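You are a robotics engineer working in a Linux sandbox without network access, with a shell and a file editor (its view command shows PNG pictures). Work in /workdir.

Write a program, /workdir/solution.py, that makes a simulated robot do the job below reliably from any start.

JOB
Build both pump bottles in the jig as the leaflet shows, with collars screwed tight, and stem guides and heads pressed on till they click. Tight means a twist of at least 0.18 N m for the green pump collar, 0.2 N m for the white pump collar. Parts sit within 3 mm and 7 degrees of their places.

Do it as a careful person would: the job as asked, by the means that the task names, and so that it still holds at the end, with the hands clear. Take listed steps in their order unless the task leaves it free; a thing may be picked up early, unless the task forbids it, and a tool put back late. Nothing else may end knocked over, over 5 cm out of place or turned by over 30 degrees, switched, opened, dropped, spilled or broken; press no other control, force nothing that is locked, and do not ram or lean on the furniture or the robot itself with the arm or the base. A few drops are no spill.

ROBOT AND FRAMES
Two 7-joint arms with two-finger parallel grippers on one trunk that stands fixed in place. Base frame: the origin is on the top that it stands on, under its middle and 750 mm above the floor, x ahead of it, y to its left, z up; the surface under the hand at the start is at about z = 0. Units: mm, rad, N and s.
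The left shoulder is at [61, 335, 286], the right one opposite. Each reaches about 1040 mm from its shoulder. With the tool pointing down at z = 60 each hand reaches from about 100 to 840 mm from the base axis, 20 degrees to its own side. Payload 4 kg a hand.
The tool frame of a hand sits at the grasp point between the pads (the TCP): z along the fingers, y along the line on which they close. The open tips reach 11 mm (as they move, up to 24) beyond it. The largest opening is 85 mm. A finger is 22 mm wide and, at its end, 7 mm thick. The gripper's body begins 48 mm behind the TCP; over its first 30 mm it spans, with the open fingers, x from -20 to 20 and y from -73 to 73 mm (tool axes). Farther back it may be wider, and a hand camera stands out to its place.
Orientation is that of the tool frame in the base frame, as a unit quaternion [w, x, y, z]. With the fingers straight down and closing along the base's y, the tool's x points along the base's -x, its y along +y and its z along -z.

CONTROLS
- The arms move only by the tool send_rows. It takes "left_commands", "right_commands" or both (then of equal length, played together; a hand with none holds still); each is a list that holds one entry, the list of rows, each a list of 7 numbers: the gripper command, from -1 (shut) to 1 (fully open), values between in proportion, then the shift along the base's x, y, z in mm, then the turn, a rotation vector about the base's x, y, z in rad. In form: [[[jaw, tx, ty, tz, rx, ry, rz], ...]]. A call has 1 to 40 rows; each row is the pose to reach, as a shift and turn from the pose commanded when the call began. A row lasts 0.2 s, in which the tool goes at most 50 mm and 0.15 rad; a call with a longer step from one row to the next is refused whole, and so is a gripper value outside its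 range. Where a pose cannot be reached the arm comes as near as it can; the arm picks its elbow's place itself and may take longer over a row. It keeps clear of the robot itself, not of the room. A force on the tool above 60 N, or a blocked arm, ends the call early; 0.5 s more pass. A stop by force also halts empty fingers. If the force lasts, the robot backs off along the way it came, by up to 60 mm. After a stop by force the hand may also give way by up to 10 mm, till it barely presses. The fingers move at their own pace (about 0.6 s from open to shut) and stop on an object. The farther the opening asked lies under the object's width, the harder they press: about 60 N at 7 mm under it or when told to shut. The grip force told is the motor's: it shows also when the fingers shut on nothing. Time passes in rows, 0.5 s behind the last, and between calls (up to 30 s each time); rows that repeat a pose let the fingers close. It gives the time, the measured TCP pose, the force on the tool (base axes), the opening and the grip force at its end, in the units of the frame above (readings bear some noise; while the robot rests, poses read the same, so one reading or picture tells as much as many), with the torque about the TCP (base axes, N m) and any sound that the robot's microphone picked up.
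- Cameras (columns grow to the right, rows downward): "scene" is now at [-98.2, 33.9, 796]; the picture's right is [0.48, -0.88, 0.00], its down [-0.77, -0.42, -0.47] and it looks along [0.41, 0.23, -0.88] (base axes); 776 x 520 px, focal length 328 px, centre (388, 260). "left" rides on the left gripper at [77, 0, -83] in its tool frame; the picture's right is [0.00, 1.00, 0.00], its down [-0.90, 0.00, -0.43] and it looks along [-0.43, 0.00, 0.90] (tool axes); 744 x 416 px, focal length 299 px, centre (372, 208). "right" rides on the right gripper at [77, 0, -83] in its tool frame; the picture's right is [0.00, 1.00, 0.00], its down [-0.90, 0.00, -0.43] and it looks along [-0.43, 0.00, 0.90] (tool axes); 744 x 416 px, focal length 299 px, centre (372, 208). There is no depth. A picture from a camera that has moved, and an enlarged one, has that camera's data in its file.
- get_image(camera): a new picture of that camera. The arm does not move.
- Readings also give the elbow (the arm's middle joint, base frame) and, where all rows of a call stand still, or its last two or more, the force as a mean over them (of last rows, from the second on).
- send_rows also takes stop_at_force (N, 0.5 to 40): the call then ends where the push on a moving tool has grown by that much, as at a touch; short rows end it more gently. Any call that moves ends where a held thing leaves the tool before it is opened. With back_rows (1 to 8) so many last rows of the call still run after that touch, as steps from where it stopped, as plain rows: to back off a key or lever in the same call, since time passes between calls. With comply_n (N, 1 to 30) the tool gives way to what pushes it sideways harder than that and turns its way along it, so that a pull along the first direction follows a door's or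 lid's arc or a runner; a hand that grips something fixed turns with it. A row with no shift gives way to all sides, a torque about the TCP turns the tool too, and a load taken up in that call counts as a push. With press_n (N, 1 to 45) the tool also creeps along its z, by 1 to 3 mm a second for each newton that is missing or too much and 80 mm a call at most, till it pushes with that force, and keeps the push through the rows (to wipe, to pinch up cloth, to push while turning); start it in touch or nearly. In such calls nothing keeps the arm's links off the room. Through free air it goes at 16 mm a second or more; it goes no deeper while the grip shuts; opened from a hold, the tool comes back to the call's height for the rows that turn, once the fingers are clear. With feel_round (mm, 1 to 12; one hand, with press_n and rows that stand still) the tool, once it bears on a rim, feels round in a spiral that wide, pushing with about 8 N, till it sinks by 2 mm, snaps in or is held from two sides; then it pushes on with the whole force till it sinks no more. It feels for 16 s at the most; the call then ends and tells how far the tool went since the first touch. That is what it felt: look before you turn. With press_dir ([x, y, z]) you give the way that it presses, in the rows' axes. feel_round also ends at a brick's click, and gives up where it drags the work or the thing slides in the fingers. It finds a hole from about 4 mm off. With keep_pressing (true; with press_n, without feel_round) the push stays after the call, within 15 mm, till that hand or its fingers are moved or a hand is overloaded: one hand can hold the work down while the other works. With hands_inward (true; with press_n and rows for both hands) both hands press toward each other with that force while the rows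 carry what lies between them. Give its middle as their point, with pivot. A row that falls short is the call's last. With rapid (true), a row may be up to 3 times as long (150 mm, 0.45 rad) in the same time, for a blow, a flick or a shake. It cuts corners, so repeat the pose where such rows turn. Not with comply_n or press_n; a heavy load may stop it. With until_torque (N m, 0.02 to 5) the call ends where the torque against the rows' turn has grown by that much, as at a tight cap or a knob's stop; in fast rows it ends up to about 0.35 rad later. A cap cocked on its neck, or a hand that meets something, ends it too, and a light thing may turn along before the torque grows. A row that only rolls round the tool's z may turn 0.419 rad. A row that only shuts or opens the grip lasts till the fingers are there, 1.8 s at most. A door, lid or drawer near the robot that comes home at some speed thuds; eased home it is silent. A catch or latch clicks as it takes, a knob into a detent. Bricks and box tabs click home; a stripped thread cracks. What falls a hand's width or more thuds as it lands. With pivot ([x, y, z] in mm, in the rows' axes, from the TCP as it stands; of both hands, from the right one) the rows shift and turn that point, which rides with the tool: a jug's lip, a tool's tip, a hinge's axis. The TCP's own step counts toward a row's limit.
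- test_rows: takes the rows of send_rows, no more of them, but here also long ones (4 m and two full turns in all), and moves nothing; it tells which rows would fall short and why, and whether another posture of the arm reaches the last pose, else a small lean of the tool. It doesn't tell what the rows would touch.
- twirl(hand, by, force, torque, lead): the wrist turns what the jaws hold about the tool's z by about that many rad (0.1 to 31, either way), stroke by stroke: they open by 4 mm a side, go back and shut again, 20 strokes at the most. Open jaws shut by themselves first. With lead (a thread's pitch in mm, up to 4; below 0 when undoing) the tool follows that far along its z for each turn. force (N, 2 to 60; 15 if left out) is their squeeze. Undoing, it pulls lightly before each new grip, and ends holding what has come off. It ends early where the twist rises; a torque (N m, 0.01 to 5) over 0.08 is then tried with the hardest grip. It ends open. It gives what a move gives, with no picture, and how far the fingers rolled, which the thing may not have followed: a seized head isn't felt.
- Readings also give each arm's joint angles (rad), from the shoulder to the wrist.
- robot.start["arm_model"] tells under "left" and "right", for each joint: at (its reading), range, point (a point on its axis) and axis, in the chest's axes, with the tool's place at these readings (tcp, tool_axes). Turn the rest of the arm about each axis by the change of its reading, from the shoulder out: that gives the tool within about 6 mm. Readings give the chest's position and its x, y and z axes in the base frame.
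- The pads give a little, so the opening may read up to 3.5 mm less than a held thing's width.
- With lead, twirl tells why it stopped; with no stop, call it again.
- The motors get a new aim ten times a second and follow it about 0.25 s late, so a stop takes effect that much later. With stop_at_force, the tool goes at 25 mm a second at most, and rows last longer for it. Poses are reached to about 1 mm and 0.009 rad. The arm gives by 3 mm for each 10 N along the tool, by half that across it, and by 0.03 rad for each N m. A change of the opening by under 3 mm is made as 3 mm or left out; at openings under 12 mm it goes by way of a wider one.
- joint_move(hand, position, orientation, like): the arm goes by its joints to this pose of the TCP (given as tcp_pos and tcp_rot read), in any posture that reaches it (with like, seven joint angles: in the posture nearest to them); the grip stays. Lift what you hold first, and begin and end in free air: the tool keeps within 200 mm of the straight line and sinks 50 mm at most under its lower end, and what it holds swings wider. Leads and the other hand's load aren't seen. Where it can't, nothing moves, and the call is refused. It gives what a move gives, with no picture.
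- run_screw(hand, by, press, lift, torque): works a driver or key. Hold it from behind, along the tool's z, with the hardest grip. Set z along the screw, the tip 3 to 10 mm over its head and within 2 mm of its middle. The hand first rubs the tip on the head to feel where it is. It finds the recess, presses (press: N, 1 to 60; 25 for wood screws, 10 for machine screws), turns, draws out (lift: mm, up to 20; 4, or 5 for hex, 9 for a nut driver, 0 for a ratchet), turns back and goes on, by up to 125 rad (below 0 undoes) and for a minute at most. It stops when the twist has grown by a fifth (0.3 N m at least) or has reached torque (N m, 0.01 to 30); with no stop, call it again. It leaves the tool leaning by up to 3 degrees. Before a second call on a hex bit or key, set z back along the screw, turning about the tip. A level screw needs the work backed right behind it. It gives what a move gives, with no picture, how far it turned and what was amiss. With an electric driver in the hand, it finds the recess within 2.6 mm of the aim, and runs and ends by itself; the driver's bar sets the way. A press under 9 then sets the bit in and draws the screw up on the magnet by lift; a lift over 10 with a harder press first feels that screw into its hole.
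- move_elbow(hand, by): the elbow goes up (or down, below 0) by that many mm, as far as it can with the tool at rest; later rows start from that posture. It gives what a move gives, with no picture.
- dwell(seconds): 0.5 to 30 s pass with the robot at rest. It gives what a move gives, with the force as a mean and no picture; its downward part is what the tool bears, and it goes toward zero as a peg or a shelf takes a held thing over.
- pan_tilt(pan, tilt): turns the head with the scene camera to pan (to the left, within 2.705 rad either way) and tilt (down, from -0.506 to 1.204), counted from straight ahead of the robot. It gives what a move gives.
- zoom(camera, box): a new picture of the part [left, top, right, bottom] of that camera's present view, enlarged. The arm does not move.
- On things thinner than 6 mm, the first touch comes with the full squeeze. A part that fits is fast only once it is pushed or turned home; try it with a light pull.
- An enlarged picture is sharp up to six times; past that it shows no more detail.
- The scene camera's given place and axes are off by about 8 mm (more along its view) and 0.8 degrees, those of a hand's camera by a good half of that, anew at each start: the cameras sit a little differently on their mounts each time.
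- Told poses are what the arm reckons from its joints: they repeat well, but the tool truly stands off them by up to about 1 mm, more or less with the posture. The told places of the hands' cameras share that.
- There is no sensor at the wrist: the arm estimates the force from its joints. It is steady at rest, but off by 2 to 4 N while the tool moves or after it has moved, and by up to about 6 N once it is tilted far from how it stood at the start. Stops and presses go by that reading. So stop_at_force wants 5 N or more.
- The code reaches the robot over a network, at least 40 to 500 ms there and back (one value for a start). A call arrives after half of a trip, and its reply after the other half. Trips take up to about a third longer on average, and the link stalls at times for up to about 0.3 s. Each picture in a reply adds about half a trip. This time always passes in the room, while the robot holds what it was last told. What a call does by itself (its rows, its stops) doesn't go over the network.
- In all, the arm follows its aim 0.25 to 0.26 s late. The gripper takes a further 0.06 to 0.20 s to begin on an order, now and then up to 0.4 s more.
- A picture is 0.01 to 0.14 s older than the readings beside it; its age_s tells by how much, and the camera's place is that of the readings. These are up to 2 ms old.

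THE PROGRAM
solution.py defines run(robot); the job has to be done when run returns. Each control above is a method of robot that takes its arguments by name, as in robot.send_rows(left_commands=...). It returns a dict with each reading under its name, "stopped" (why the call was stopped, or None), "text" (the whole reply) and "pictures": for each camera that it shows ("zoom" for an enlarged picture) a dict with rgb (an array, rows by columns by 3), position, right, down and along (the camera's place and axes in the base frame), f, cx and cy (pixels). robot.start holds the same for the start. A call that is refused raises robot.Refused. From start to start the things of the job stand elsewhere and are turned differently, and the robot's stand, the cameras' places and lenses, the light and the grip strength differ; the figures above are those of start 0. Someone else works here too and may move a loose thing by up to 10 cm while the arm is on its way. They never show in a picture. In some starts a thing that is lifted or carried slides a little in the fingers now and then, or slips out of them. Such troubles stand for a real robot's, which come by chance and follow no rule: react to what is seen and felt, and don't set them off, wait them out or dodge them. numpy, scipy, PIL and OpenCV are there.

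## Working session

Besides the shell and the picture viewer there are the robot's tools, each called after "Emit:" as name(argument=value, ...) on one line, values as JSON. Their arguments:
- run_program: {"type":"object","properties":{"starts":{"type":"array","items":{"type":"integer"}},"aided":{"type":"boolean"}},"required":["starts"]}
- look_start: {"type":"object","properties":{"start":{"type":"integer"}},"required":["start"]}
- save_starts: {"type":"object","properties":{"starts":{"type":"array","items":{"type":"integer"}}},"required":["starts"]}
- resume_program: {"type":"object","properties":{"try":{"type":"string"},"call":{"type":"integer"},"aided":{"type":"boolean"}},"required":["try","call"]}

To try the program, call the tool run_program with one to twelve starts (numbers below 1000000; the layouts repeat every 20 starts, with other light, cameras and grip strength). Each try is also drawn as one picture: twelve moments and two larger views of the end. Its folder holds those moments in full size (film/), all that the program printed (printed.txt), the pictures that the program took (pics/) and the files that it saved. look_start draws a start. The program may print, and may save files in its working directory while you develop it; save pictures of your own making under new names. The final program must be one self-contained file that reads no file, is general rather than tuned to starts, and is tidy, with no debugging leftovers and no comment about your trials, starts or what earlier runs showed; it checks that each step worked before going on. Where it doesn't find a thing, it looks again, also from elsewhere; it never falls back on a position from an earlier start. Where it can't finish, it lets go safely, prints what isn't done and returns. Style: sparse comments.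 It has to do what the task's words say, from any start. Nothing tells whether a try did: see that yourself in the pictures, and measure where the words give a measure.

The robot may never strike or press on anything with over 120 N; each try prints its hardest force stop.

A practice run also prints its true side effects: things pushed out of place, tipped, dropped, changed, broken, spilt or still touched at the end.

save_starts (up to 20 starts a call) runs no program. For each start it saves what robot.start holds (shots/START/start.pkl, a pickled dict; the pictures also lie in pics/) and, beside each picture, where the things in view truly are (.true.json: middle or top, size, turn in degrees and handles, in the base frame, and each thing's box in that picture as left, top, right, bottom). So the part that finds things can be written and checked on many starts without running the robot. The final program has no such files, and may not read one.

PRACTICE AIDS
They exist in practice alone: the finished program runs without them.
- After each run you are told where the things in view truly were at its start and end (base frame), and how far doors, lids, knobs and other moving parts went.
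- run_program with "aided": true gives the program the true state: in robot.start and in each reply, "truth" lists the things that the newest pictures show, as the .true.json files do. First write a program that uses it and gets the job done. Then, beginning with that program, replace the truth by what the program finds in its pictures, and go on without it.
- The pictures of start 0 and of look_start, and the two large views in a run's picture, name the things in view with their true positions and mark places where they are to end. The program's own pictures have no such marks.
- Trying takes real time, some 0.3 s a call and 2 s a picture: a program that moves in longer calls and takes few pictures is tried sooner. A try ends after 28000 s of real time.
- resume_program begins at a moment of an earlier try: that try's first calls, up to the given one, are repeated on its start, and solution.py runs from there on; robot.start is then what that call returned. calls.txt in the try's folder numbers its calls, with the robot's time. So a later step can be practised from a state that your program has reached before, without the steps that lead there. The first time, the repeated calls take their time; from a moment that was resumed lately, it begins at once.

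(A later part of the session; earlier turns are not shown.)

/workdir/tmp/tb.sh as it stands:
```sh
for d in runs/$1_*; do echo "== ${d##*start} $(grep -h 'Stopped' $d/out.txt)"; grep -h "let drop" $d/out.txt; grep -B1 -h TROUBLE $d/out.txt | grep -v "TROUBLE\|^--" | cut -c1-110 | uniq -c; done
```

```bash
cd /workdir && for d in runs/037_*; do echo -n "${d##*start}: "; sed -n '/take .* head/,$p' $d/out.txt | grep -E "take .* head|felt|snap|spout|TROUBLE|in hand True" | sed -E 's/^\[[0-9]+ [0-9]+s\] +//; s/take (green|white) head (l|r)[a-z]* cost ([0-9.]+) slant ([0-9.]+).*/T\2 \4/; s/felt.*/f/; s/TEXT.*snap.*/S/; s/spout \[.* ([-0-9.]+) *\] ([0-9.]+)/sp \1 (\2)/' | tr '\n' ' ' | cut -c1-300; echo; done; bash tmp/tb.sh 037 | grep -v ball | cut -c1-150
```

```text
440: Tl 0.40 f S sp -0. (0.87) Tl 0.40 f S sp 0. (0.83) 

443: Tl 0.40 f S sp -0. (0.75) Tl 0.40 f S sp 0. (0.84) 

445: Tr 0.40 f S sp -0. (0.82) Tr 0.40 f S sp -0.01 (0.84) 

447: Tr 0.40 f S sp 0.17 (0.87) sp 0.04 (0.89) Tl 0.40 f S sp -0.01 (0.62) 

450: Tl 0.40 f S sp 0.01 (0.87) Tl 0.00 TROUBLE  TROUBLE  TROUBLE  Tl 1.57 in hand True [ 1.   -3.    0.21] 0.66 [ 0.59  0.6  -2.61 -0.    0.2  -0.01] f f f f f f f f f f f f f f f f f f f TROUBLE  Tl 0.40 TROUBLE  Tr 0.00 Tl 0.40 f S sp -0. (0.81) 

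452: Tr 0.20 f S sp -0. (0.92) Tr 1.57 TROUBLE  TROUBLE  Tr 1.57 f S sp -0. (0.7) 

453: Tl 0.40 f S sp -0. (0.92) Tl 0.40 f S sp 0.01 (0.8) 

454: Tl 0.40 f S sp -0. (0.91) Tr 1.57 TROUBLE  TROUBLE  Tl 1.57 f S sp -0. (0.76) 

455: Tl 0.40 TROUBLE  Tr 1.57 f S sp -0. (0.8) Tl 0.40 f S sp -0. (0.79) 

456: Tl 0.40 f S sp 0. (0.9) Tr 0.40 f S sp 0. (0.83) 

457: Tl 0.40 f S sp 0.01 (0.92) Tl 0.40 f S sp 0. (0.84) 

458: Tl 0.40 f S sp 0.01 (0.87) Tl 0.40 f S sp 0. (0.77) 

== 440 
      1 the right hand did not get through (it fell short)
      1 the right arm finds no free way
== 443 
      1 the spring is not where it was
== 445 
== 447 
== 450 
      1 the white head is not between the fingers
      2 the white head cannot be gripped
      1 the right hand did not get through (it fell short)
      1 the white head is not where it was
== 452 
      1 the spring is not between the fingers
      2 the left hand missed the white head
== 453 
== 454 
      1 the white head is not between the fingers
      1 the white head cannot be gripped
== 455 
      1 the white guide is not between the fingers
      1 the left arm was stopped on its way (stopped (left hand): the held thing left the tool; the commanded pose is 
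== 456 
      1 the blue bottle is not between the fingers
      1 the right hand did not get through (it fell short)
== 457 
== 458 
```

```bash
cd /workdir && python3 - <<'E'
import pickle,numpy as np,glob,re,collections
for f in sorted(glob.glob('runs/037_*/log.pkl')):
    L=pickle.load(open(f,'rb')); out=[]; ref=0
    for i,(n,k,r) in enumerate(L):
        if isinstance(r,str): ref+=1; continue
        for l in r.get('text','').split('\n'):
            if 'out of reach' in l:
                side=l.split()[0]
                out.append((i,side[0],np.round(r[side+'_tcp_pos']).astype(int).tolist(),np.round(r[side+'_joint angles'],2).tolist(),re.sub(r'.*\(row \d+: ','',l)[:70]))
    if out: print(f[5:-8],'refused',ref,len(out),*out[:3],sep='\n    ')
E
for s in 440 450 456; do grep -B5 -A4 "fell short" runs/037_start$s/out.txt | cut -c1-170; echo; done; grep -B12 -A3 "no free way" runs/037_start440/out.txt | cut -c1-200
```

```text
[99 285s]    felt [0. 0.] [0.04 0.48] 56.1 [ 1.2 -0.3  0.2]
[100 288s]    wobbled [-0.07  3.44 55.71] [ 1.1 -1.9  9.1]
[103 292s]    felt [ 0.23 -0.74] [0.2  1.43] 56.1 [ 0.3 -1.4  1.9]
[104 295s]    wobbled [ 0.67  4.32 55.46] [ 1.6 -0.7  6.1]
[107 306s]    felt [ 0.25 -1.39] [-0.51 -0.78] 16.2 [ 0.5 -1.3  4.2]
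the right hand did not get through (it fell short)
[111 310s] TROUBLE 
[122 334s]    check chamber [-0.08 -0.29 -2.01  0.   -0.01  0.  ] 0.79 fill 0.99
[128 345s] take chamber left cost 1.9 slant 0.25 32.6 [323.61 485.48  15.  ] [-0.07 -0.16  0.    0.   -0.   -0.  ] 0.85
[131 352s]    gap 18.9 49.8 [-15.09  -0.23  78.09]

[892 2207s]    felt [-0.16 -3.4 ] [0.08 1.08] 169.8 [-0.8 -1.8 -1.8]
[894 2210s]    felt [-0.17 -3.6 ] [-0.35  1.45] 169.6 [-1.1 -2.5 -1. ]
[896 2213s]    felt [-0.14 -3.82] [-0.05  2.15] 169.8 [-1.  -2.9 -0.4]
[898 2217s]    felt [-0.14 -4.08] [-0.11  1.65] 169.6 [-2.  -1.6 -0.8]
[900 2220s]    felt [-0.13 -4.28] [-0.07  2.15] 169.7 [-0.8 -1.7 -0.6]
the right hand did not get through (it fell short)
[901 2221s] TROUBLE 
[906 2229s]    in hand False [ 0.5  -0.5  -0.06] 0.9 [ 0.05  0.15  0.05 -0.   -0.   -0.  ]
[909 2236s]    set down white head [199.04 -19.36   2.29] [198.9  -19.42   0.  ] [0. 0. 1.]
[918 2256s] take white head left cost 2.4 slant 0.40 37.0 [202.36 -17.75   0.01] [ 3.31  1.6  -0.    0.    0.   -0.01] 0.25

[367 816s]    wobbled [ -0.56  -0.78 129.1 ] [0.6 0.1 6.7]
[370 820s]    felt [-0.93  0.28] [-1.54 -0.19] 127.9 [ 0.7  0.  -0.4]
[371 823s]    wobbled [ -0.54  -0.09 129.2 ] [1.4 1.1 4.6]
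[374 827s]    felt [ 0.9  -0.66] [ 0.12 -0.48] 129.0 [-0.1  0.8  0.5]
[375 830s]    wobbled [  0.76   0.32 129.  ] [-0.2 -1.5  6.3]
the right hand did not get through (it fell short)
[378 833s] TROUBLE 
[383 837s]    in hand False [0. 0. 0.] 0.99 [ 0.09  0.01 -0.13  0.   -0.01  0.  ]
[383 837s]    sight [-0.2 -1.   0. ] 0.81 [279.63 295.62] [96]
[386 846s]    felt [0. 0.] [-0.46  0.47] 121.1 [ 1.  -0.1  1.4]

[538 1450s]    in hand False [ 0.  -0.5  0. ] 0.85 [ 0.03  0.03 -0.41 -0.   -0.   -0.  ]
[538 1450s]    sight [-0.1  0.2  0. ] 0.82 [177.64 202.29] [90]
[541 1459s]    felt [0. 0.] [ 0.02 -0.04] 121.6 [-0.8 -2.2  1.7]
[546 1464s]    check white collar [ 0.49 -0.52  0.09  0.01  0.    0.  ] 0.84 fill 1.0
[546 1464s] screw plan 4.4 left [-0.21 -0.77  0.61] [-1.43  0.53  0.    2.06  0.32  1.44  0.21] [0.04 0.19 0.98] [ 0.97  0.99  1.08  0.99 -0.75  1.72  0.43] 0.59
[551 1494s]    hold 55.6 26.0 [-3.4  1.8  6.3]
[553 1496s] refused it found no way there; nothing moved
[555 1499s] refused it found no way there; nothing moved
[556 1499s] refused it found no way there; nothing moved
[558 1502s] refused it found no way there; nothing moved
[559 1502s] refused it found no way there; nothing moved
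[561 1504s] refused it found no way there; nothing moved
the right arm finds no free way
[561 1504s] TROUBLE 
[568 1517s] screw plan 3.0 left [ 0.77 -0.21  0.61] [ 0.11  0.77 -0.91  1.95  0.09  1.49 -0.69] [-0.19 -0.04  0.98] [ 1.47  0.59  0.    1.4  -0.21  1.1   1.36] 0.79
[572 1543s]    hold 55.3 23.8 [-0.4  0.6 10.3]
```

```bash
cd /workdir && for s in 452 454 450; do sed -n '/take white head/,$p' runs/037_start$s/out.txt | grep -v -E "press|warmth|\] board" | cut -c1-190 | awk '/felt/{n++; if(n>4) next} {print}' | head -42; echo; done;  python3 -m tmp.tr "white spout head" 037_start452 037_start454 037_start450 2>&1 | cut -c1-120
```

```text
[787 1843s] take white head right cost 12.4 slant 1.57 23.8 [313.49 110.28  13.41] [ 0.52  0.01  0.55 -0.    0.    0.01] 0.63
[790 1850s]    gap 10.1 42.1 [-14.99   0.6   23.05]
[792 1854s] hand over white head right 1.9 [349.97 -33.01 347.41] [-0.1   0.56 -0.82] [-0.   -0.83 -0.56] [ 0.    0.   38.47]
[798 1870s]    gap 0.0 32.2 [-0.48 -1.09 30.91]
[798 1870s]    forces [ 2.2 -6.9 -5.6] [-2.  10.7  4.2] 10.1
the left hand missed the white head
[800 1874s] TROUBLE 
[804 1883s] hand over white head right 1.9 [349.97 -33.01 347.41] [-0.1   0.56 -0.82] [-0.   -0.83 -0.56] [ 0.    0.   38.47]
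[810 1897s]    gap 0.0 31.6 [-0.43 -0.86 30.55]
[810 1897s]    forces [ 3.1 -6.4 -7.2] [-2.   7.   6.1] 10.1
the left hand missed the white head
[812 1901s] TROUBLE 
[818 1914s]    in hand False [-1.5  0.   0. ] 0.73 [ 0.06 -0.05  0.03  0.   -0.   -0.01]
[821 1922s]    set down white head [387.68 -96.1   16.39] [387.85 -95.64  12.19] [-0.87  0.5   0.  ]
[831 1947s] found white head [396.96 -99.64   9.27] [-0.89  0.42  0.16] 0.95
[837 1993s] take white head right cost 6.8 slant 1.57 23.8 [396.88 -99.51   9.27] [-0.06  0.18  0.    0.    0.   -0.  ] 0.93
[840 2000s]    gap 10.1 41.1 [-15.12   0.26  21.34]
[842 2004s] hand over white head right 1.8 [349.99 -14.49 332.72] [-0.25  0.9  -0.35] [-0.   -0.36 -0.93] [ 0.    0.   38.47]
[848 2024s]    gap 24.4 42.0 [-0.28  0.02 27.4 ]
[848 2024s]    forces [-0.9  0.8  0.8] [2.  1.7 0.1] 10.1
[853 2036s]    in hand False [0. 0. 0.] 0.48 [-0.21 -0.09 -0.13  0.    0.   -0.03]
[853 2036s]    sight [0.7 0.4 0. ] 0.58 [178.14 203.35] [104]
[856 2042s]    felt [0. 0.] [-0.07 -0.27] 164.8 [0.3 1.4 5.9]
[859 2049s]    TEXT send_rows ['heard: snap']
[866 2058s]    spout [ 0.2  -1.   -1.29 -0.02  0.02 -0.  ] 0.7
Both pumps are built.
[867 2063s] cpu 542

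[709 1923s] take white head right cost 11.4 slant 1.57 23.8 [409.22 -11.25   9.29] [ 0.21  0.22  0.01 -0.   -0.   -0.  ] 0.9
[712 1930s]    gap 0.0 28.8 [-14.61   0.08  22.04]
the white head is not between the fingers
[712 1930s] TROUBLE 
[724 1954s] found white head [421.39 -10.65   1.49] [ 0.61 -0.39  0.69] 0.73
the white head cannot be gripped
[724 1954s] TROUBLE 
[734 2004s] found white head [418.72 -11.78   9.26] [ 0.9  -0.41  0.16] 0.83
[741 2048s] take white head left cost 10.6 slant 1.57 17.8 [418.58 -11.92   9.27] [-0.13 -0.14  0.01 -0.   -0.    0.  ] 0.91
[744 2055s]    gap 10.8 35.6 [-14.43  -0.33  21.87]
[746 2060s] hand over white head left 1.5 [349.99  14.49 332.72] [-0.   -0.93 -0.36] [-0.    0.36 -0.93] [ 0.    0.   38.47]
[752 2083s]    gap 24.5 36.0 [-0.37 -0.23 27.46]
[752 2083s]    forces [-2.1  2.3 -2.6] [ 0.4 -2.6 -0.4] 10.8
[757 2098s]    in hand False [-2.5  0.5  0. ] 0.64 [-0.92 -0.03 -0.62  0.    0.    0.01]
[757 2098s]    sight [ 0. -1.  0.] 0.53 [276.36 202.68] [102]
[760 2104s]    felt [0. 0.] [0.13 0.7 ] 166.2 [-0.5  0.2  3.1]
[763 2112s]    TEXT send_rows ['heard: snap']
[770 2122s]    spout [ 0.14  0.76 -0.07 -0.01 -0.01 -0.  ] 0.76
Both pumps are built.
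[771 2128s] cpu 744

[782 1863s] take white head left cost 3.3 slant 0.00 37.0 [337.64  88.34   5.99] [ 1.57  0.24 -0.   -0.   -0.   -0.  ] 0.96
[785 1869s]    gap 24.4 36.8 [ 0.3   0.17 27.81]
[786 1871s]    TEXT send_rows ['stopped in row 6 (left hand): the held thing left the tool; the commanded pose is now the measured one']
the white head is not between the fingers
[786 1871s] TROUBLE 
[799 1900s] found white head [337.48  91.57  15.27] [-0.29  0.94  0.16] 0.75
[799 1900s] shove white head 3.9674247434841092 right [-95.   0.   0.] [-1. -0.  0.  0.  0. -1.]
[813 1979s] found white head [246.92  92.54  13.09] [-0.04  0.98  0.21] 0.72
the white head cannot be gripped
[813 1979s] TROUBLE 
[824 2026s] found white head [246.72  92.88  14.06] [-0.05  0.97  0.25] 0.73
the white head cannot be gripped
[824 2026s] TROUBLE 
[834 2071s] found white head [246.66  92.86  15.28] [-0.01  0.99  0.16] 0.75
[841 2114s] take white head left cost 13.4 slant 1.57 23.8 [247.79  91.78  15.28] [ 0.95 -1.09 -0.01 -0.   -0.    0.02] 0.72
[844 2120s]    gap 7.6 36.5 [-15.35   0.51  24.7 ]
[846 2124s] hand over white head left 1.1 [349.97  33.01 347.41] [ 0.   -0.56 -0.83] [-0.    0.83 -0.56] [ 0.    0.   38.47]
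[852 2141s]    TEXT send_rows ['stopped in row 2 (left hand): the held thing left the tool; the commanded pose is now the measured one']
[852 2141s]    gap 24.4 36.6 [-0.63 -1.13 27.7 ]
[852 2141s]    forces [0.8 0.2 2.1] [ 2.2 -1.6 -2.5] 0.0
[857 2151s]    in hand True [ 1.   -3.    0.21] 0.66 [ 0.59  0.6  -2.61 -0.    0.2  -0.01]
[857 2151s]    sight [-1.1 -0.2  0. ] 0.53 [278.56 254.57] [101]
[860 2156s]    felt [0. 0.] [-0.05  0.21] 169.7 [-1.2 -0.7 -0.8]
[862 2159s]    felt [ 0.02 -0.86] [ 0.05 -0.49] 169.8 [-1.4  0.9 -1.4]
[864 2162s]    felt [0.01 0.81] [0.29 1.72] 169.9 [-0.4  0.9 -2.1]
[866 2166s]    felt [ 0.68 -0.12] [1.08 0.92] 169.9 [ 0.3  0.2 -1.6]
[875 2178s]    in hand False [0. 0. 0.] 0.77 [-0.06  0.22  0.07 -0.   -0.   -0.01]
[875 2178s]    sight [-0.5 -0.3  0. ] 0.57 [278.06 254.27] [102]
the right hand did not get through (it fell short)
[901 2221s] TROUBLE 
[906 2229s]    in hand False [ 0.5  -0.5  -0.06] 0.9 [ 0.05  0.15  0.05 -0.   -0.   -0.  ]
[909 2236s]    set down white head [199.04 -19.36   2.29] [198.9  -19.42   0.  ] [0. 0. 1.]
[918 2256s] take white head left cost 2.4 slant 0.40 37.0 [202.36 -17.75   0.01] [ 3.31  1.6  -0.    0.    0.   -0.01] 0.25
the white head is not where it was
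[918 2256s] TROUBLE 
[930 2286s] found white head [203.   -21.32   2.78] [0.1  0.5  0.86] 0.73
[936 2328s] take white head right cost 2.0 slant 0.00 37.0 [203.06 -21.01   3.25] [ 0.16  0.25  0.5   0.01  0.01 -0.01] 0.5
[939 2334s]    gap 24.4 37.2 [ 0.5  -0.26 24.  ]
[943 2340s]    in hand False [0. 0. 0.] 0.98 [ 0.03  0.1   0.43 -0.    0.    0.  ]
[946 2348s]    set down white head [198.89 -18.94   0.77] [198.9  -19.42   0.  ] [0. 0. 1.]
[955 2366s] take white head left cost 2.4 slant 0.40 37.0 [199.7  -19.31   0.01] [ 0.81 -0.36 -0.   -0.    0.    0.  ] 1.0
[958 2372s]    gap 24.4 36.7 [-2.55  0.27 25.61]

037_start452
   white spout head [323. 124.  17.] 0 -62 calls 0 - 176 n 177
   white spout head [329. 121.  17.] 0 -77 calls 177 - 295 n 119
   white spout head [303. 121.  13.] 80 -79 calls 296 - 296 n 1
   white spout head [300. 120.  12.] 80 -79 calls 297 - 789 n 492
   white spout head [300. 120.  37.] 80 -78 calls 790 - 790 n 1
   white spout head [358.  -3. 331.] 68 -164 calls 792 - 807 n 10
   white spout head [359.  -6. 329.] 70 -167 calls 796 - 813 n 9
   white spout head [386. -81.  37.] 108 -129 calls 819 - 819 n 1
   white spout head [386. -81.  12.] 107 -128 calls 820 - 820 n 1
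   white spout head [391. -84.   8.] 80 -114 calls 821 - 839 n 19
   white spout head [391. -83.  33.] 80 -113 calls 840 - 840 n 1
   white spout head [355.  17. 338.] 21 -150 calls 842 - 850 n 9
   white spout head [178. 215. 170.] 1 -90 calls 858 - 866 n 9
037_start454
   white spout head [394. -20.  11.] 0 94 calls 0 - 133 n 134
   white spout head [415. -27.   8.] 80 66 calls 134 - 710 n 576
   white spout head [425. -27.   8.] 80 67 calls 711 - 743 n 33
   white spout head [425. -27.  32.] 81 67 calls 744 - 744 n 1
   white spout head [339. -11. 339.] 21 -1 calls 746 - 754 n 9
   white spout head [277. 217. 170.] 1 -90 calls 762 - 770 n 9
037_start450
   white spout head [325.  92.  17.] 0 -20 calls 0 - 784 n 784
   white spout head [323.  99.  14.] 80 16 calls 785 - 801 n 17
   white spout head [235. 104.  12.] 80 -1 calls 802 - 842 n 41
   white spout head [236. 104.  14.] 71 -1 calls 843 - 843 n 1
   white spout head [236. 104.  37.] 71 -1 calls 844 - 844 n 1
   white spout head [361.   5. 335.] 46 180 calls 846 - 854 n 9
   white spout head [280. 264. 177.] 14 -91 calls 858 - 965 n 22
   white spout head [279. 264. 180.] 14 -91 calls 860 - 898 n 17
   white spout head [206. -13.  38.] 16 -132 calls 907 - 944 n 2
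   white spout head [206. -13.  10.] 16 -132 calls 908 - 908 n 1
   white spout head [211.  -8.   7.] 30 -134 calls 909 - 938 n 30
   white spout head [212.  -8.  32.] 31 -134 calls 939 - 939 n 1
   white spout head [209. -13.  11.] 1 -150 calls 945 - 957 n 13
   white spout head [209. -13.  36.] 0 -150 calls 958 - 958 n 1
   white spout head [279. 266. 170.] 1 -90 calls 968 - 975 n 8
```

```bash
cd /workdir && cat > tmp/lc.py <<'E'
import pickle,numpy as np,sys
np.set_printoptions(precision=2,suppress=True,linewidth=200)
L=pickle.load(open(f'runs/{sys.argv[1]}/log.pkl','rb')); side=sys.argv[2]
for i in range(int(sys.argv[3]),int(sys.argv[4])):
    n,k,r=L[i]
    if isinstance(r,str): print(i,n,r); continue
    rows=k.get(side+'_commands')
    T=[(t['name'],np.round(t['centre'],1).tolist(),round(t.get('tilt') or 0,1)) for t in r.get('truth') or [] if len(sys.argv)>5 and sys.argv[5] in t['name'] and t['centre'][2]>75]
    print(i,n,None if not rows else (len(rows[0]),np.array(rows[0][-1])),[a for a in k if a in('stop_at_force','press_n')],r.get(side+'_tcp_pos'),r.get(side+'_ft_force'),(r.get('stopped') or '')[:30],T)
E
python3 -m tmp.lc 037_start440 right 104 114 chamber; sed -n '/take green collar/,/take white collar/p' runs/037_start456/out.txt | cut -c1-150 | head -24;  python3 -m tmp.lc 037_start456 right 358 382 "green pump collar"
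```

```text
104 send_rows (2, array([-1.  ,  0.  ,  0.  ,  3.65,  0.  ,  0.  ,  0.  ])) [] [183.1, 288.7, 198.0] [-0.3, -0.6, 2.7]  [('pump chamber', [323.0, 485.0, 78.0], 0), ('pump chamber', [182.0, 296.0, 119.0], 5)]
105 send_rows (2, array([-1.  ,  0.08, -3.37,  0.15, -0.02,  0.  , -0.  ])) [] [183.7, 284.9, 198.4] [0.0, 2.3, 3.3]  [('pump chamber', [323.0, 485.0, 78.0], 0), ('pump chamber', [183.0, 291.0, 119.0], 5)]
106 send_rows (36, array([ -1.  ,   0.  ,   0.  , -41.22,   0.  ,   0.  ,   0.  ])) ['stop_at_force'] [182.8, 286.6, 158.9] [0.5, -1.3, 4.2]  [('pump chamber', [323.0, 485.0, 78.0], 0), ('pump chamber', [180.0, 295.0, 80.0], 2)]
107 send_rows (2, array([-1.  ,  0.  ,  0.  ,  1.26,  0.  ,  0.  ,  0.  ])) [] [183.0, 285.8, 158.9] [1.2, -1.1, 5.4]  [('pump chamber', [323.0, 485.0, 78.0], 0), ('pump chamber', [180.0, 295.0, 80.0], 2)]
108 send_rows (2, array([-1.  ,  0.  ,  0.  ,  1.62,  0.  ,  0.  ,  0.  ])) [] [183.0, 285.8, 159.0] [0.7, 0.0, 2.2]  [('pump chamber', [323.0, 485.0, 78.0], 0), ('pump chamber', [180.0, 295.0, 80.0], 2)]
109 send_rows (2, array([-0.3,  0. ,  0. ,  0. ,  0. ,  0. ,  0. ])) [] [182.8, 284.5, 157.4] [-1.6, -0.2, -1.3]  [('pump chamber', [323.0, 485.0, 78.0], 0), ('pump chamber', [178.0, 296.0, 80.0], 0)]
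110 send_rows (2, array([-0.3 ,  0.  ,  0.  , 27.54,  0.  ,  0.  ,  0.  ])) [] [183.5, 285.0, 185.1] [-1.1, -1.7, -1.7]  [('pump chamber', [323.0, 485.0, 78.0], 0), ('pump chamber', [178.0, 296.0, 80.0], 0)]
111 dwell None [] [183.5, 284.8, 184.6] [-1.1, -1.7, -1.6]  [('pump chamber', [323.0, 485.0, 78.0], 0), ('pump chamber', [178.0, 296.0, 80.0], 0)]
112 dwell None [] [183.5, 284.9, 184.7] [-1.1, -1.7, -1.5]  [('pump chamber', [323.0, 485.0, 78.0], 0), ('pump chamber', [178.0, 296.0, 80.0], 0)]
113 joint_move None [] [436.1, -330.2, 762.8] [0.7, -3.3, -1.5]  [('pump chamber', [323.0, 485.0, 78.0], 0), ('pump chamber', [178.0, 296.0, 80.0], 0)]
[340 767s] take green collar right cost 0.3 slant 0.00 42.1 [404.55  51.55   6.  ] [ 0.09 -0.29  0.01  0.    0.   -0.  ] 0.99
[343 773s]    gap 28.9 50.6 [-0.33  0.53 20.55]
[347 779s]    in hand False [0. 0. 0.] 0.99 [ 0.07  0.08 -0.2   0.   -0.    0.  ]
[347 779s]    sight [0.1 0.2 0. ] 0.79 [279.83 296.62] [96]
[350 786s]    felt [0. 0.] [-0.03  0.2 ] 129.3 [ 1.2 -0.2  0.1]
[351 789s]    wobbled [  0.19   0.53 129.2 ] [1.6 0.9 4.4]
[354 793s]    felt [-0.23 -0.6 ] [-0.19 -0.38] 129.3 [ 1.2  1.5 -0.6]
[355 796s]    wobbled [ -0.21  -0.51 129.1 ] [0.1 0.1 5.2]
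[358 800s]    felt [0.5  0.61] [0.23 0.28] 129.1 [-0.5 -1.3  0.6]
[359 803s]    wobbled [  0.45   0.67 129.  ] [0.6 0.2 6.5]
[362 806s]    felt [0.81 0.98] [0.5  0.82] 129.2 [1.6 0.3 1. ]
[363 809s]    wobbled [  0.57   0.85 129.1 ] [-1.2 -1.6  3.7]
[366 814s]    felt [-0.64 -0.98] [-0.51 -1.09] 129.4 [-1.1 -0.9 -0.4]
[367 816s]    wobbled [ -0.56  -0.78 129.1 ] [0.6 0.1 6.7]
[370 820s]    felt [-0.93  0.28] [-1.54 -0.19] 127.9 [ 0.7  0.  -0.4]
[371 823s]    wobbled [ -0.54  -0.09 129.2 ] [1.4 1.1 4.6]
[374 827s]    felt [ 0.9  -0.66] [ 0.12 -0.48] 129.0 [-0.1  0.8  0.5]
[375 830s]    wobbled [  0.76   0.32 129.  ] [-0.2 -1.5  6.3]
the right hand did not get through (it fell short)
[378 833s] TROUBLE 
[383 837s]    in hand False [0. 0. 0.] 0.99 [ 0.09  0.01 -0.13  0.   -0.01  0.  ]
[383 837s]    sight [-0.2 -1.   0. ] 0.81 [279.63 295.62] [96]
[386 846s]    felt [0. 0.] [-0.46  0.47] 121.1 [ 1.  -0.1  1.4]
[391 850s]    check green collar [-1.51 -0.32  0.09  0.02 -0.    0.  ] 0.92 fill 0.93
358 send_rows (11, array([-1.,  0.,  0.,  0.,  0.,  0.,  0.])) ['press_n'] [280.4, 297.6, 158.6] [0.6, 0.2, 6.5]  [('green pump collar', [280.0, 298.0, 139.0], 1)]
359 send_rows (2, array([-1. ,  0. ,  0. ,  3.1,  0. ,  0. ,  0. ])) [] [280.2, 297.5, 158.7] [1.2, 0.5, 2.6]  [('green pump collar', [280.0, 298.0, 139.0], 1)]
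360 send_rows (2, array([-1.  ,  0.26,  0.21,  0.  ,  0.  , -0.  , -0.  ])) [] [280.1, 297.4, 158.7] [1.3, 0.1, 2.6]  [('green pump collar', [280.0, 298.0, 139.0], 1)]
361 send_rows (10, array([ -1. ,   0. ,   0. , -10.6,   0. ,   0. ,   0. ])) ['stop_at_force'] [280.3, 297.6, 158.8] [1.6, 0.3, 1.0] stopped in row 7 (right hand): [('green pump collar', [280.0, 298.0, 139.0], 1)]
362 send_rows (11, array([-1.,  0.,  0.,  0.,  0.,  0.,  0.])) ['press_n'] [280.5, 297.7, 158.7] [-1.2, -1.6, 3.7]  [('green pump collar', [280.0, 298.0, 139.0], 1)]
363 send_rows (2, array([-1. ,  0. ,  0. ,  3.1,  0. ,  0. ,  0. ])) [] [280.5, 297.7, 158.8] [-1.0, -1.4, -0.3]  [('green pump collar', [280.0, 298.0, 139.0], 1)]
364 send_rows (2, array([-1.  , -1.29, -1.86,  0.  ,  0.  , -0.  , -0.  ])) [] [278.8, 296.1, 159.0] [-0.3, -0.9, 1.4]  [('green pump collar', [279.0, 297.0, 139.0], 1)]
365 send_rows (11, array([ -1. ,   0. ,   0. , -10.9,   0. ,   0. ,   0. ])) ['stop_at_force'] [279.2, 295.6, 159.0] [-1.1, -0.9, -0.4] stopped in row 9 (right hand): [('green pump collar', [279.0, 296.0, 139.0], 0)]
366 send_rows (11, array([-1.,  0.,  0.,  0.,  0.,  0.,  0.])) ['press_n'] [279.2, 295.9, 158.7] [0.6, 0.1, 6.7]  [('green pump collar', [279.0, 296.0, 139.0], 1)]
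367 send_rows (2, array([-1. ,  0. ,  0. ,  3.3,  0. ,  0. ,  0. ])) [] [279.0, 295.6, 158.8] [0.2, -0.3, 4.3]  [('green pump collar', [279.0, 296.0, 139.0], 1)]
368 send_rows (2, array([-1.  , -0.28,  1.21, -0.  , -0.  ,  0.  , -0.  ])) [] [279.0, 296.6, 158.7] [0.8, -0.2, 3.4]  [('green pump collar', [279.0, 297.0, 139.0], 1)]
369 send_rows (10, array([ -1. ,   0. ,   0. , -10.6,   0. ,   0. ,   0. ])) ['stop_at_force'] [278.2, 296.7, 157.5] [0.7, 0.0, -0.4] stopped in row 6 (right hand): [('green pump collar', [278.0, 297.0, 137.0], 1)]
370 send_rows (11, array([-1.,  0.,  0.,  0.,  0.,  0.,  0.])) ['press_n'] [279.1, 296.8, 158.8] [1.4, 1.1, 4.6]  [('green pump collar', [279.0, 297.0, 138.0], 1)]
371 send_rows (2, array([-1. ,  0. ,  0. ,  1.7,  0. ,  0. ,  0. ])) [] [278.9, 296.7, 158.8] [1.3, 1.0, 3.2]  [('green pump collar', [279.0, 297.0, 138.0], 1)]
372 send_rows (2, array([-1.  ,  1.65, -0.63,  0.  ,  0.  ,  0.01, -0.  ])) [] [279.7, 296.5, 158.6] [-0.4, 1.7, 3.9]  [('green pump collar', [279.0, 297.0, 138.0], 2)]
373 send_rows (10, array([ -1. ,   0. ,   0. , -10.5,   0. ,   0. ,   0. ])) ['stop_at_force'] [280.0, 296.4, 158.6] [-0.1, 0.8, 0.5] stopped in row 7 (right hand): [('green pump collar', [280.0, 297.0, 138.0], 2)]
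374 send_rows (11, array([-1.,  0.,  0.,  0.,  0.,  0.,  0.])) ['press_n'] [280.8, 297.1, 158.6] [-0.2, -1.5, 6.3]  [('green pump collar', [280.0, 298.0, 138.0], 2)]
375 send_rows (2, array([-1.,  0.,  0.,  3.,  0.,  0.,  0.])) [] [280.9, 296.4, 158.8] [0.3, -0.1, 3.0]  [('green pump collar', [280.0, 297.0, 139.0], 2)]
376 send_rows (3, array([-1.  ,  0.  ,  0.  , 56.88,  0.  ,  0.  ,  0.  ])) [] [280.2, 295.6, 213.8] [1.3, -2.1, -1.5]  [('green pump collar', [280.0, 296.0, 194.0], 2)]
377 send_rows (3, array([ -1.  , -23.39, -39.44,  -2.68,  -0.  ,  -0.01,  -0.  ])) [] [256.7, 256.2, 209.9] [0.8, 0.1, -1.6]  [('green pump collar', [256.0, 256.0, 190.0], 2)]
378 dwell None [] [256.8, 256.2, 209.9] [0.7, 0.2, -1.6]  [('green pump collar', [257.0, 256.0, 190.0], 2)]
379 dwell None [] [256.8, 256.3, 209.9] [0.7, 0.5, -1.4]  [('green pump collar', [257.0, 256.0, 190.0], 2)]
380 send_rows (2, array([-1.  ,  0.  ,  0.  ,  5.78,  0.  ,  0.  ,  0.  ])) [] [256.8, 256.0, 216.3] [0.5, 0.2, -2.1]  [('green pump collar', [257.0, 256.0, 196.0], 2)]
381 joint_move None [] [257.7, 257.0, 215.0] [0.7, 0.2, -1.1]  [('green pump collar', [257.0, 258.0, 195.0], 2)]
```

```bash
cd /workdir; wc -l src/*.py; cat mk.sh; cat src/e_arm.py
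```

```text
   215 src/a_geom.py
   165 src/b_view.py
   158 src/c_parts.py
   371 src/d_fit.py
   266 src/e_arm.py
   270 src/f_plan.py
   335 src/g_room.py
   586 src/h_job.py
    35 src/spy.py
  2401 total
# sh mk.sh -> final solution.py ; sh mk.sh dev [extra.py] -> with logging
cd /workdir
python3 - "$@" <<'PY'
import sys,glob
dev=len(sys.argv)>1
files=sorted(glob.glob('src/?_*.py'))+sys.argv[2:]+(['src/spy.py'] if dev else [])
s='\n\n\n'.join(open(f).read().strip('\n') for f in files)+'\n'
if not dev:
    s=''.join(l for l in s.splitlines(True) if not l.rstrip().endswith('#dbg')).replace('Refused as refusal','Refused')
open('solution.py','w').write(s); compile(s,'solution.py','exec'); print(len(s.splitlines()),'lines')
PY
# ---------------------------------------------------------------- one arm and its camera

CAMERA_PLACE = vec(76.5, 0, -83)
TOOL_DOWN = np.diag([-1., 1., -1.])
PARKED = vec(0, -.42, 0, 1.35, 0, .95, 0)
SWIVELS = 0., -.45, .45
ALL_ROUND = np.arange(16) * np.pi / 8


class Arm:
    """One hand; p and R are the pose that it is commanded to."""

    def __init__(self, robot, side, readings):
        self.robot, self.side, self.readings = robot, side, readings
        self.opening, self.failed = self.gap, []
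        self.held, self.hold, self.grip_height = None, None, 0.
        self.resync()
        picture = robot.start['pictures'][side]
        self.mount = self.R.T @ View(picture).axes
        self.lens = picture['f'], vec(picture['cx'], picture['cy'])
        self.correction, self.cast = np.zeros(6), np.zeros(3)
        self.first_view, self.first_gap = self.view(picture), self.gap

    @property
    def gap(self):
        return float(self.read('finger_gap'))

    def read(self, name):
        return np.array(self.readings[f'{self.side}_{name}'], float)

    def joints(self):
        return self.read('joint angles') * JOINT_SIGNS[self.side]

    def measured(self):
        return self.read('tcp_pos'), Rotation.from_quat(np.roll(self.read('tcp_rot'), -1)).as_matrix()

    def resync(self):
        self.p, self.R = self.measured()

    def call(self, control, **arguments):
        reply = getattr(self.robot, control)(**arguments)
        self.readings.update(reply)
        return reply

    def rows(self, steps, **options):
        """Sends rows of shift and turn; returns the reply."""
        jaw = float(np.clip(self.opening / 42.5 - 1, -1, 1))
        reply = self.call('send_rows', **{self.side + '_commands': [[[jaw, *map(float, s)] for s in steps]]}, **options)
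        if reply['stopped'] or 'press_n' in options:
            self.resync()
        else:
            self.p, self.R = self.p + steps[-1][:3], turn(steps[-1][3:]) @ self.R
        return reply

    def line(self, p, R=None, step=40., **options):
        """Goes straight to a pose; returns why it stopped short, if it did."""
        change = np.r_[p - self.p, np.zeros(3) if R is None else rotvec(R @ self.R.T)]
        count = int(np.clip(np.ceil(max(norm(change[:3]) / step, norm(change[3:]) / .12)), 1, 39))
        return self.rows(np.outer(np.minimum(np.arange(1, count + 2) / count, 1), change), **options)['stopped']

    def move(self, p, R=None):
        """Goes straight through free air."""
        stopped = self.line(p, R, 30.)
        if stopped or norm(self.read('tcp_pos') - p) > 6:
            self.resync()
            raise Trouble(f"the {self.side} hand did not get through ({stopped or 'it fell short'})")

    def touch(self, p, step):
        """Goes straight on, slowly, till it meets something; returns whether it did."""
        start, R, way = self.p, self.R, unit(p - self.p)
        if not self.line(p, step=step, stop_at_force=7):
            return False
        self.p, self.R = start + way * ((self.p - start) @ way), R
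        return True

    def wobble(self, point):
        """Presses lightly while the tool rocks round a point."""
        turns, lever = np.r_[.06 * heading(np.arange(9) * np.pi / 3), np.zeros((2, 3))], point - self.p
        self.rows(np.c_[lever - turn(turns) @ lever, turns], press_n=6, press_dir=[0, 0, -1])

    def grip(self, opening):
        self.opening = opening
        self.rows(np.zeros((2, 6)))

    def ease(self):
        """Rises till the hand bears on nothing."""
        for _ in range(5):
            push = self.read('ft_force')[2]
            if push < 4:
                break
            self.line(self.p + .3 * push * UP)

    def clasp(self, part, hold):
        """Shuts the fingers on a part, which squares it between them."""
        self.grip(hold.width - 8.5 if hold is BELLY else 0)
        p, R = self.measured()
        held = part.carried(-R.T @ p, R.T)
        squared = rotvec(swing(held.R[:, 2], unit(held.R[:, 2] * vec(1, 0, 1))))
        self.held, self.hold = moved(held, np.r_[0, -held.middle()[1], 0, squared]), hold
        self.grip_height = self.grasp()[0][2]
        note('   gap', self.gap, self.read('grasp_force'), held.middle())  #dbg

    def holds(self):
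        return self.held is not None and abs(self.gap - self.hold.width) < 3.5

    def holding(self):
        """The held part where it is now."""
        if not self.holds():
            raise Trouble(f'the {self.held} is not between the fingers')
        return self.held.carried(*self.measured())

    def grasp(self):
        """The tool's place and axes in the held part's frame."""
        return -self.held.R.T @ self.held.foot, self.held.R.T

    def pose_for(self, foot, axes):
        """The tool's pose that gives the held part this foot and these axes; a round part keeps its roll."""
        R = axes @ self.held.R.T if self.held.kind is HEAD else swing(self.R @ self.held.R[:, 2], axes[:, 2]) @ self.R
        return foot - R @ self.held.foot, R

    def release(self):
        """Lets go of the held part and returns it."""
        self.ease()
        part, self.held = self.holding(), None
        self.grip(self.hold.width + 10)
        return part

    def jump(self, p, R, u):
        """Goes by the joints, to the posture nearest to u."""
        quaternion = np.roll(Rotation.from_matrix(R).as_quat(), 1)
        reply = self.call('joint_move', hand=self.side, position=p.tolist(), orientation=quaternion.tolist(),
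                          like=(u * JOINT_SIGNS[self.side]).tolist())
        self.p, self.R = p, R
        if reply['stopped']:
            self.resync()
            raise Trouble(f"the {self.side} arm was stopped on its way ({reply['stopped']})")

    def look(self, X):
        """An enlarged picture that takes in the points X."""
        f, middle = self.lens
        q = (X - self.p - self.R @ CAMERA_PLACE) @ self.R @ self.mount
        uv = np.clip(q[:, :2] / np.maximum(q[:, 2:], 1) * f + middle, 0, 2 * middle)
        half = middle * np.clip((np.ptp(uv, axis=0) / 2 / middle).max(), 1 / 6, 1)
        centre = np.clip((uv.min(0) + uv.max(0)) / 2, half, 2 * middle - half)
        reply = self.call('zoom', camera=self.side, box=np.r_[centre - half, centre + half].tolist())
        return self.view(reply['pictures']['zoom'])

    def view(self, picture):
        view = View(picture, cast=self.cast)
        p, R = self.read('tcp_pos'), view.axes @ self.mount.T
        view.hand, view.told = (p, R), (p + R @ CAMERA_PLACE, view.axes)
        view.screens = finger_boxes(p, R, self.gap)
        view.correct(self.correction)
        view.index = len(self.robot.log) - 1  #dbg
        return view

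    def spheres(self, p, R, elbow, wrist, gap, load=None):
        """The hand, the arm and a load as spheres, for each pose."""
        hand, radii = hand_spheres(gap)
        if load:
            hand, radii = (np.concatenate(pair) for pair in zip((hand, radii), load.spheres()))
        links, link_radii = arm_spheres(self.side, elbow, wrist)
        return np.concatenate([p[..., None, :] + hand @ R.swapaxes(-1, -2), links], -2), np.r_[radii, link_radii]

    def solids(self):
        wrist = self.p - HAND * self.R[:, 2]
        X, radii = self.spheres(self.p, self.R, self.read('elbow'), wrist, self.gap, self.held)
        return [ball(x, r + 10) for x, r in zip(X, radii)] + [ball(self.p, self.gap / 2 + 25)]

    def postures(self, p, R, gap, solids, swivels=SWIVELS):
        """For each swivel and pose: joint angles, the margin to the arm's limits and the room round hand and arm."""
        results = []
        for swivel in swivels:
            u, margin = inverse(self.side, p, R, swivel)
            room = np.full(len(p), -1.)
            ok = margin > 0
            if ok.any():
                room[ok] = clearance(*self.spheres(*forward(self.side, u[ok]), gap), solids)
            results.append((u, margin, room))
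        return [np.array(column) for column in zip(*results)]

    def all_paths(self, stops, R, gap, solids, swivels=SWIVELS):
        """For each swivel and each straight path through stops (count, n, 3): the postures along it, and its cost."""
        stops = np.concatenate([stops[:1]] + [[(a + b) / 2, b] for a, b in zip(stops, stops[1:])])
        shape = len(swivels), *stops.shape[:2]
        u, margin, room = self.postures(stops.reshape(-1, 3), np.tile(R, (len(stops), 1, 1)), gap, solids, swivels)
        u, margin, room = u.reshape(*shape, 7), margin.reshape(shape).min(1), room.reshape(shape).min(1)
        cramped = sum(np.maximum(125 - norm(stops[0, :, :2] - shoulder[:2]), 0) for shoulder in SHOULDER.values()) / 5
        return u, (awkwardness(u).max(1) + .5 * np.abs(swivels)[:, None] + np.maximum(20 - margin, 0) / 10 + tightness(room) + cramped
                   + 99 * ((margin < 2) | (abs(np.diff(u, axis=1)).max((1, 3)) > .9)))

    def paths(self, stops, R, gap, solids):
        """The best first posture for each path, and its cost."""
        u, cost = self.all_paths(stops, R, gap, solids)
        return u[cost.argmin(0), 0, np.arange(len(R))], cost.min(0)

    def room_on_way(self, stops, solids):
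        """By how much the swings through these postures are roomier than they need be."""
        u = np.concatenate([a + np.linspace(0, 1, 25)[:, None] * (b - a) for a, b in zip(stops, stops[1:])])
        p, R, elbow, wrist = forward(self.side, u)
        tips = p[:, None] + finger_points(self.gap) @ R.swapaxes(-1, -2)
        room = np.minimum(clearance(*self.spheres(p, R, elbow, wrist, self.gap, self.held), solids),
                          clearance(tips, 5, solids))
        return room.min() - min(14, room[0] - 2, max(room[-1], -6) - 2)

    def routes(self, start, end, solids):
        """The free ways between two postures, as lists of postures to pass; the direct one first."""
        def toward_park(u, share):
            return u + share * (np.r_[PARKED[:6], u[6]] - u)
        middle = (start + end) / 2
        detours = np.random.default_rng(0).normal(size=(150, 7)) * np.outer(np.linspace(.05, .5, 150), [1, 1, 0, 1, 0, 1, 0])
        ways = [[]] + [[u] for u in middle + detours if .4 < u[3] < 2.4 and abs(u[5]) < 1.9]
        ways += [[toward_park(start, share), toward_park(end, share)] for share in (.15, .3, .6)] + [[toward_park(middle, 1)]]
        narrow = []
        for way in ways:
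            room = self.room_on_way([start, *way, end], solids)
            if room >= 0:
                yield way
            elif room > -10:
                narrow.append((room, way))
        yield from (way for _, way in sorted(narrow, key=lambda pair: -pair[0]))

    def travel(self, p, R, u, solids):
        """Goes by the joints to a pose; returns False if there is no way."""
        for _ in range(3):
            start = self.joints()
            for way in islice(self.routes(start, u, solids), 12):
                try:
                    for via in way:
                        self.jump(*forward(self.side, via)[:2], via)
                    self.jump(p, R, u)
                    return True
                except self.robot.Refused as refusal:
                    note('refused', refusal)  #dbg
                    if abs(self.joints() - start).max() > .01:
                        break
            else:
                break
        return False

    def parked(self):
        return abs(self.joints() - PARKED)[:6].max() < .2

    def park(self, solids):
        u = np.r_[PARKED[:6], np.clip(self.joints()[6], -2, 2)]
        if self.parked() or self.travel(*forward(self.side, u)[:2], u, solids):
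            return
        self.line(self.p + 80 * UP * (self.p[2] < 400))
        if not self.travel(*forward(self.side, u)[:2], u, solids):
            raise Trouble(f'the {self.side} arm cannot get out of the way')

    def vantage(self, target, distance, side, rolls, solids, slants=(2, 15, 28, 40)):
        """Brings the camera to look at a target from about the given side (a unit vector), with about one of the rolls."""
        azimuths = np.arange(12 if any(slants) else 1) * np.pi / 6
        azimuth, slant, roll = grid(azimuths, np.radians(slants), ALL_ROUND).reshape(-1, 3).T
        out = heading(azimuth) * np.sin(slant)[:, None] + UP * np.cos(slant)[:, None]
        R = swing(UP, out) @ about(2, roll) @ np.diag([1., -1., -1.]) @ about(0, -.22) @ self.mount.T
        p = target + distance * out - R @ (CAMERA_PLACE + self.mount @ self.correction[:3])
        u, margin, room = self.postures(p, R, self.gap, solids)
        behind_trunk = (p - HAND * R[:, :, 2])[:, 0] < -40
        cost = (3 * norm(out - side) + abs(wrap(np.subtract.outer(roll, rolls))).min(1) + .15 * abs(u - self.joints()).max(-1)
                + awkwardness(u) + .3 * np.abs(SWIVELS)[:, None] + 99 * ((margin < 12) | (room < 15) | behind_trunk))
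        for k, i in zip(*cheapest(cost, 30)):
            if self.travel(p[i], R[i], u[k, i], solids):
                return
        raise Trouble(f'the {self.side} camera cannot get a view')
```

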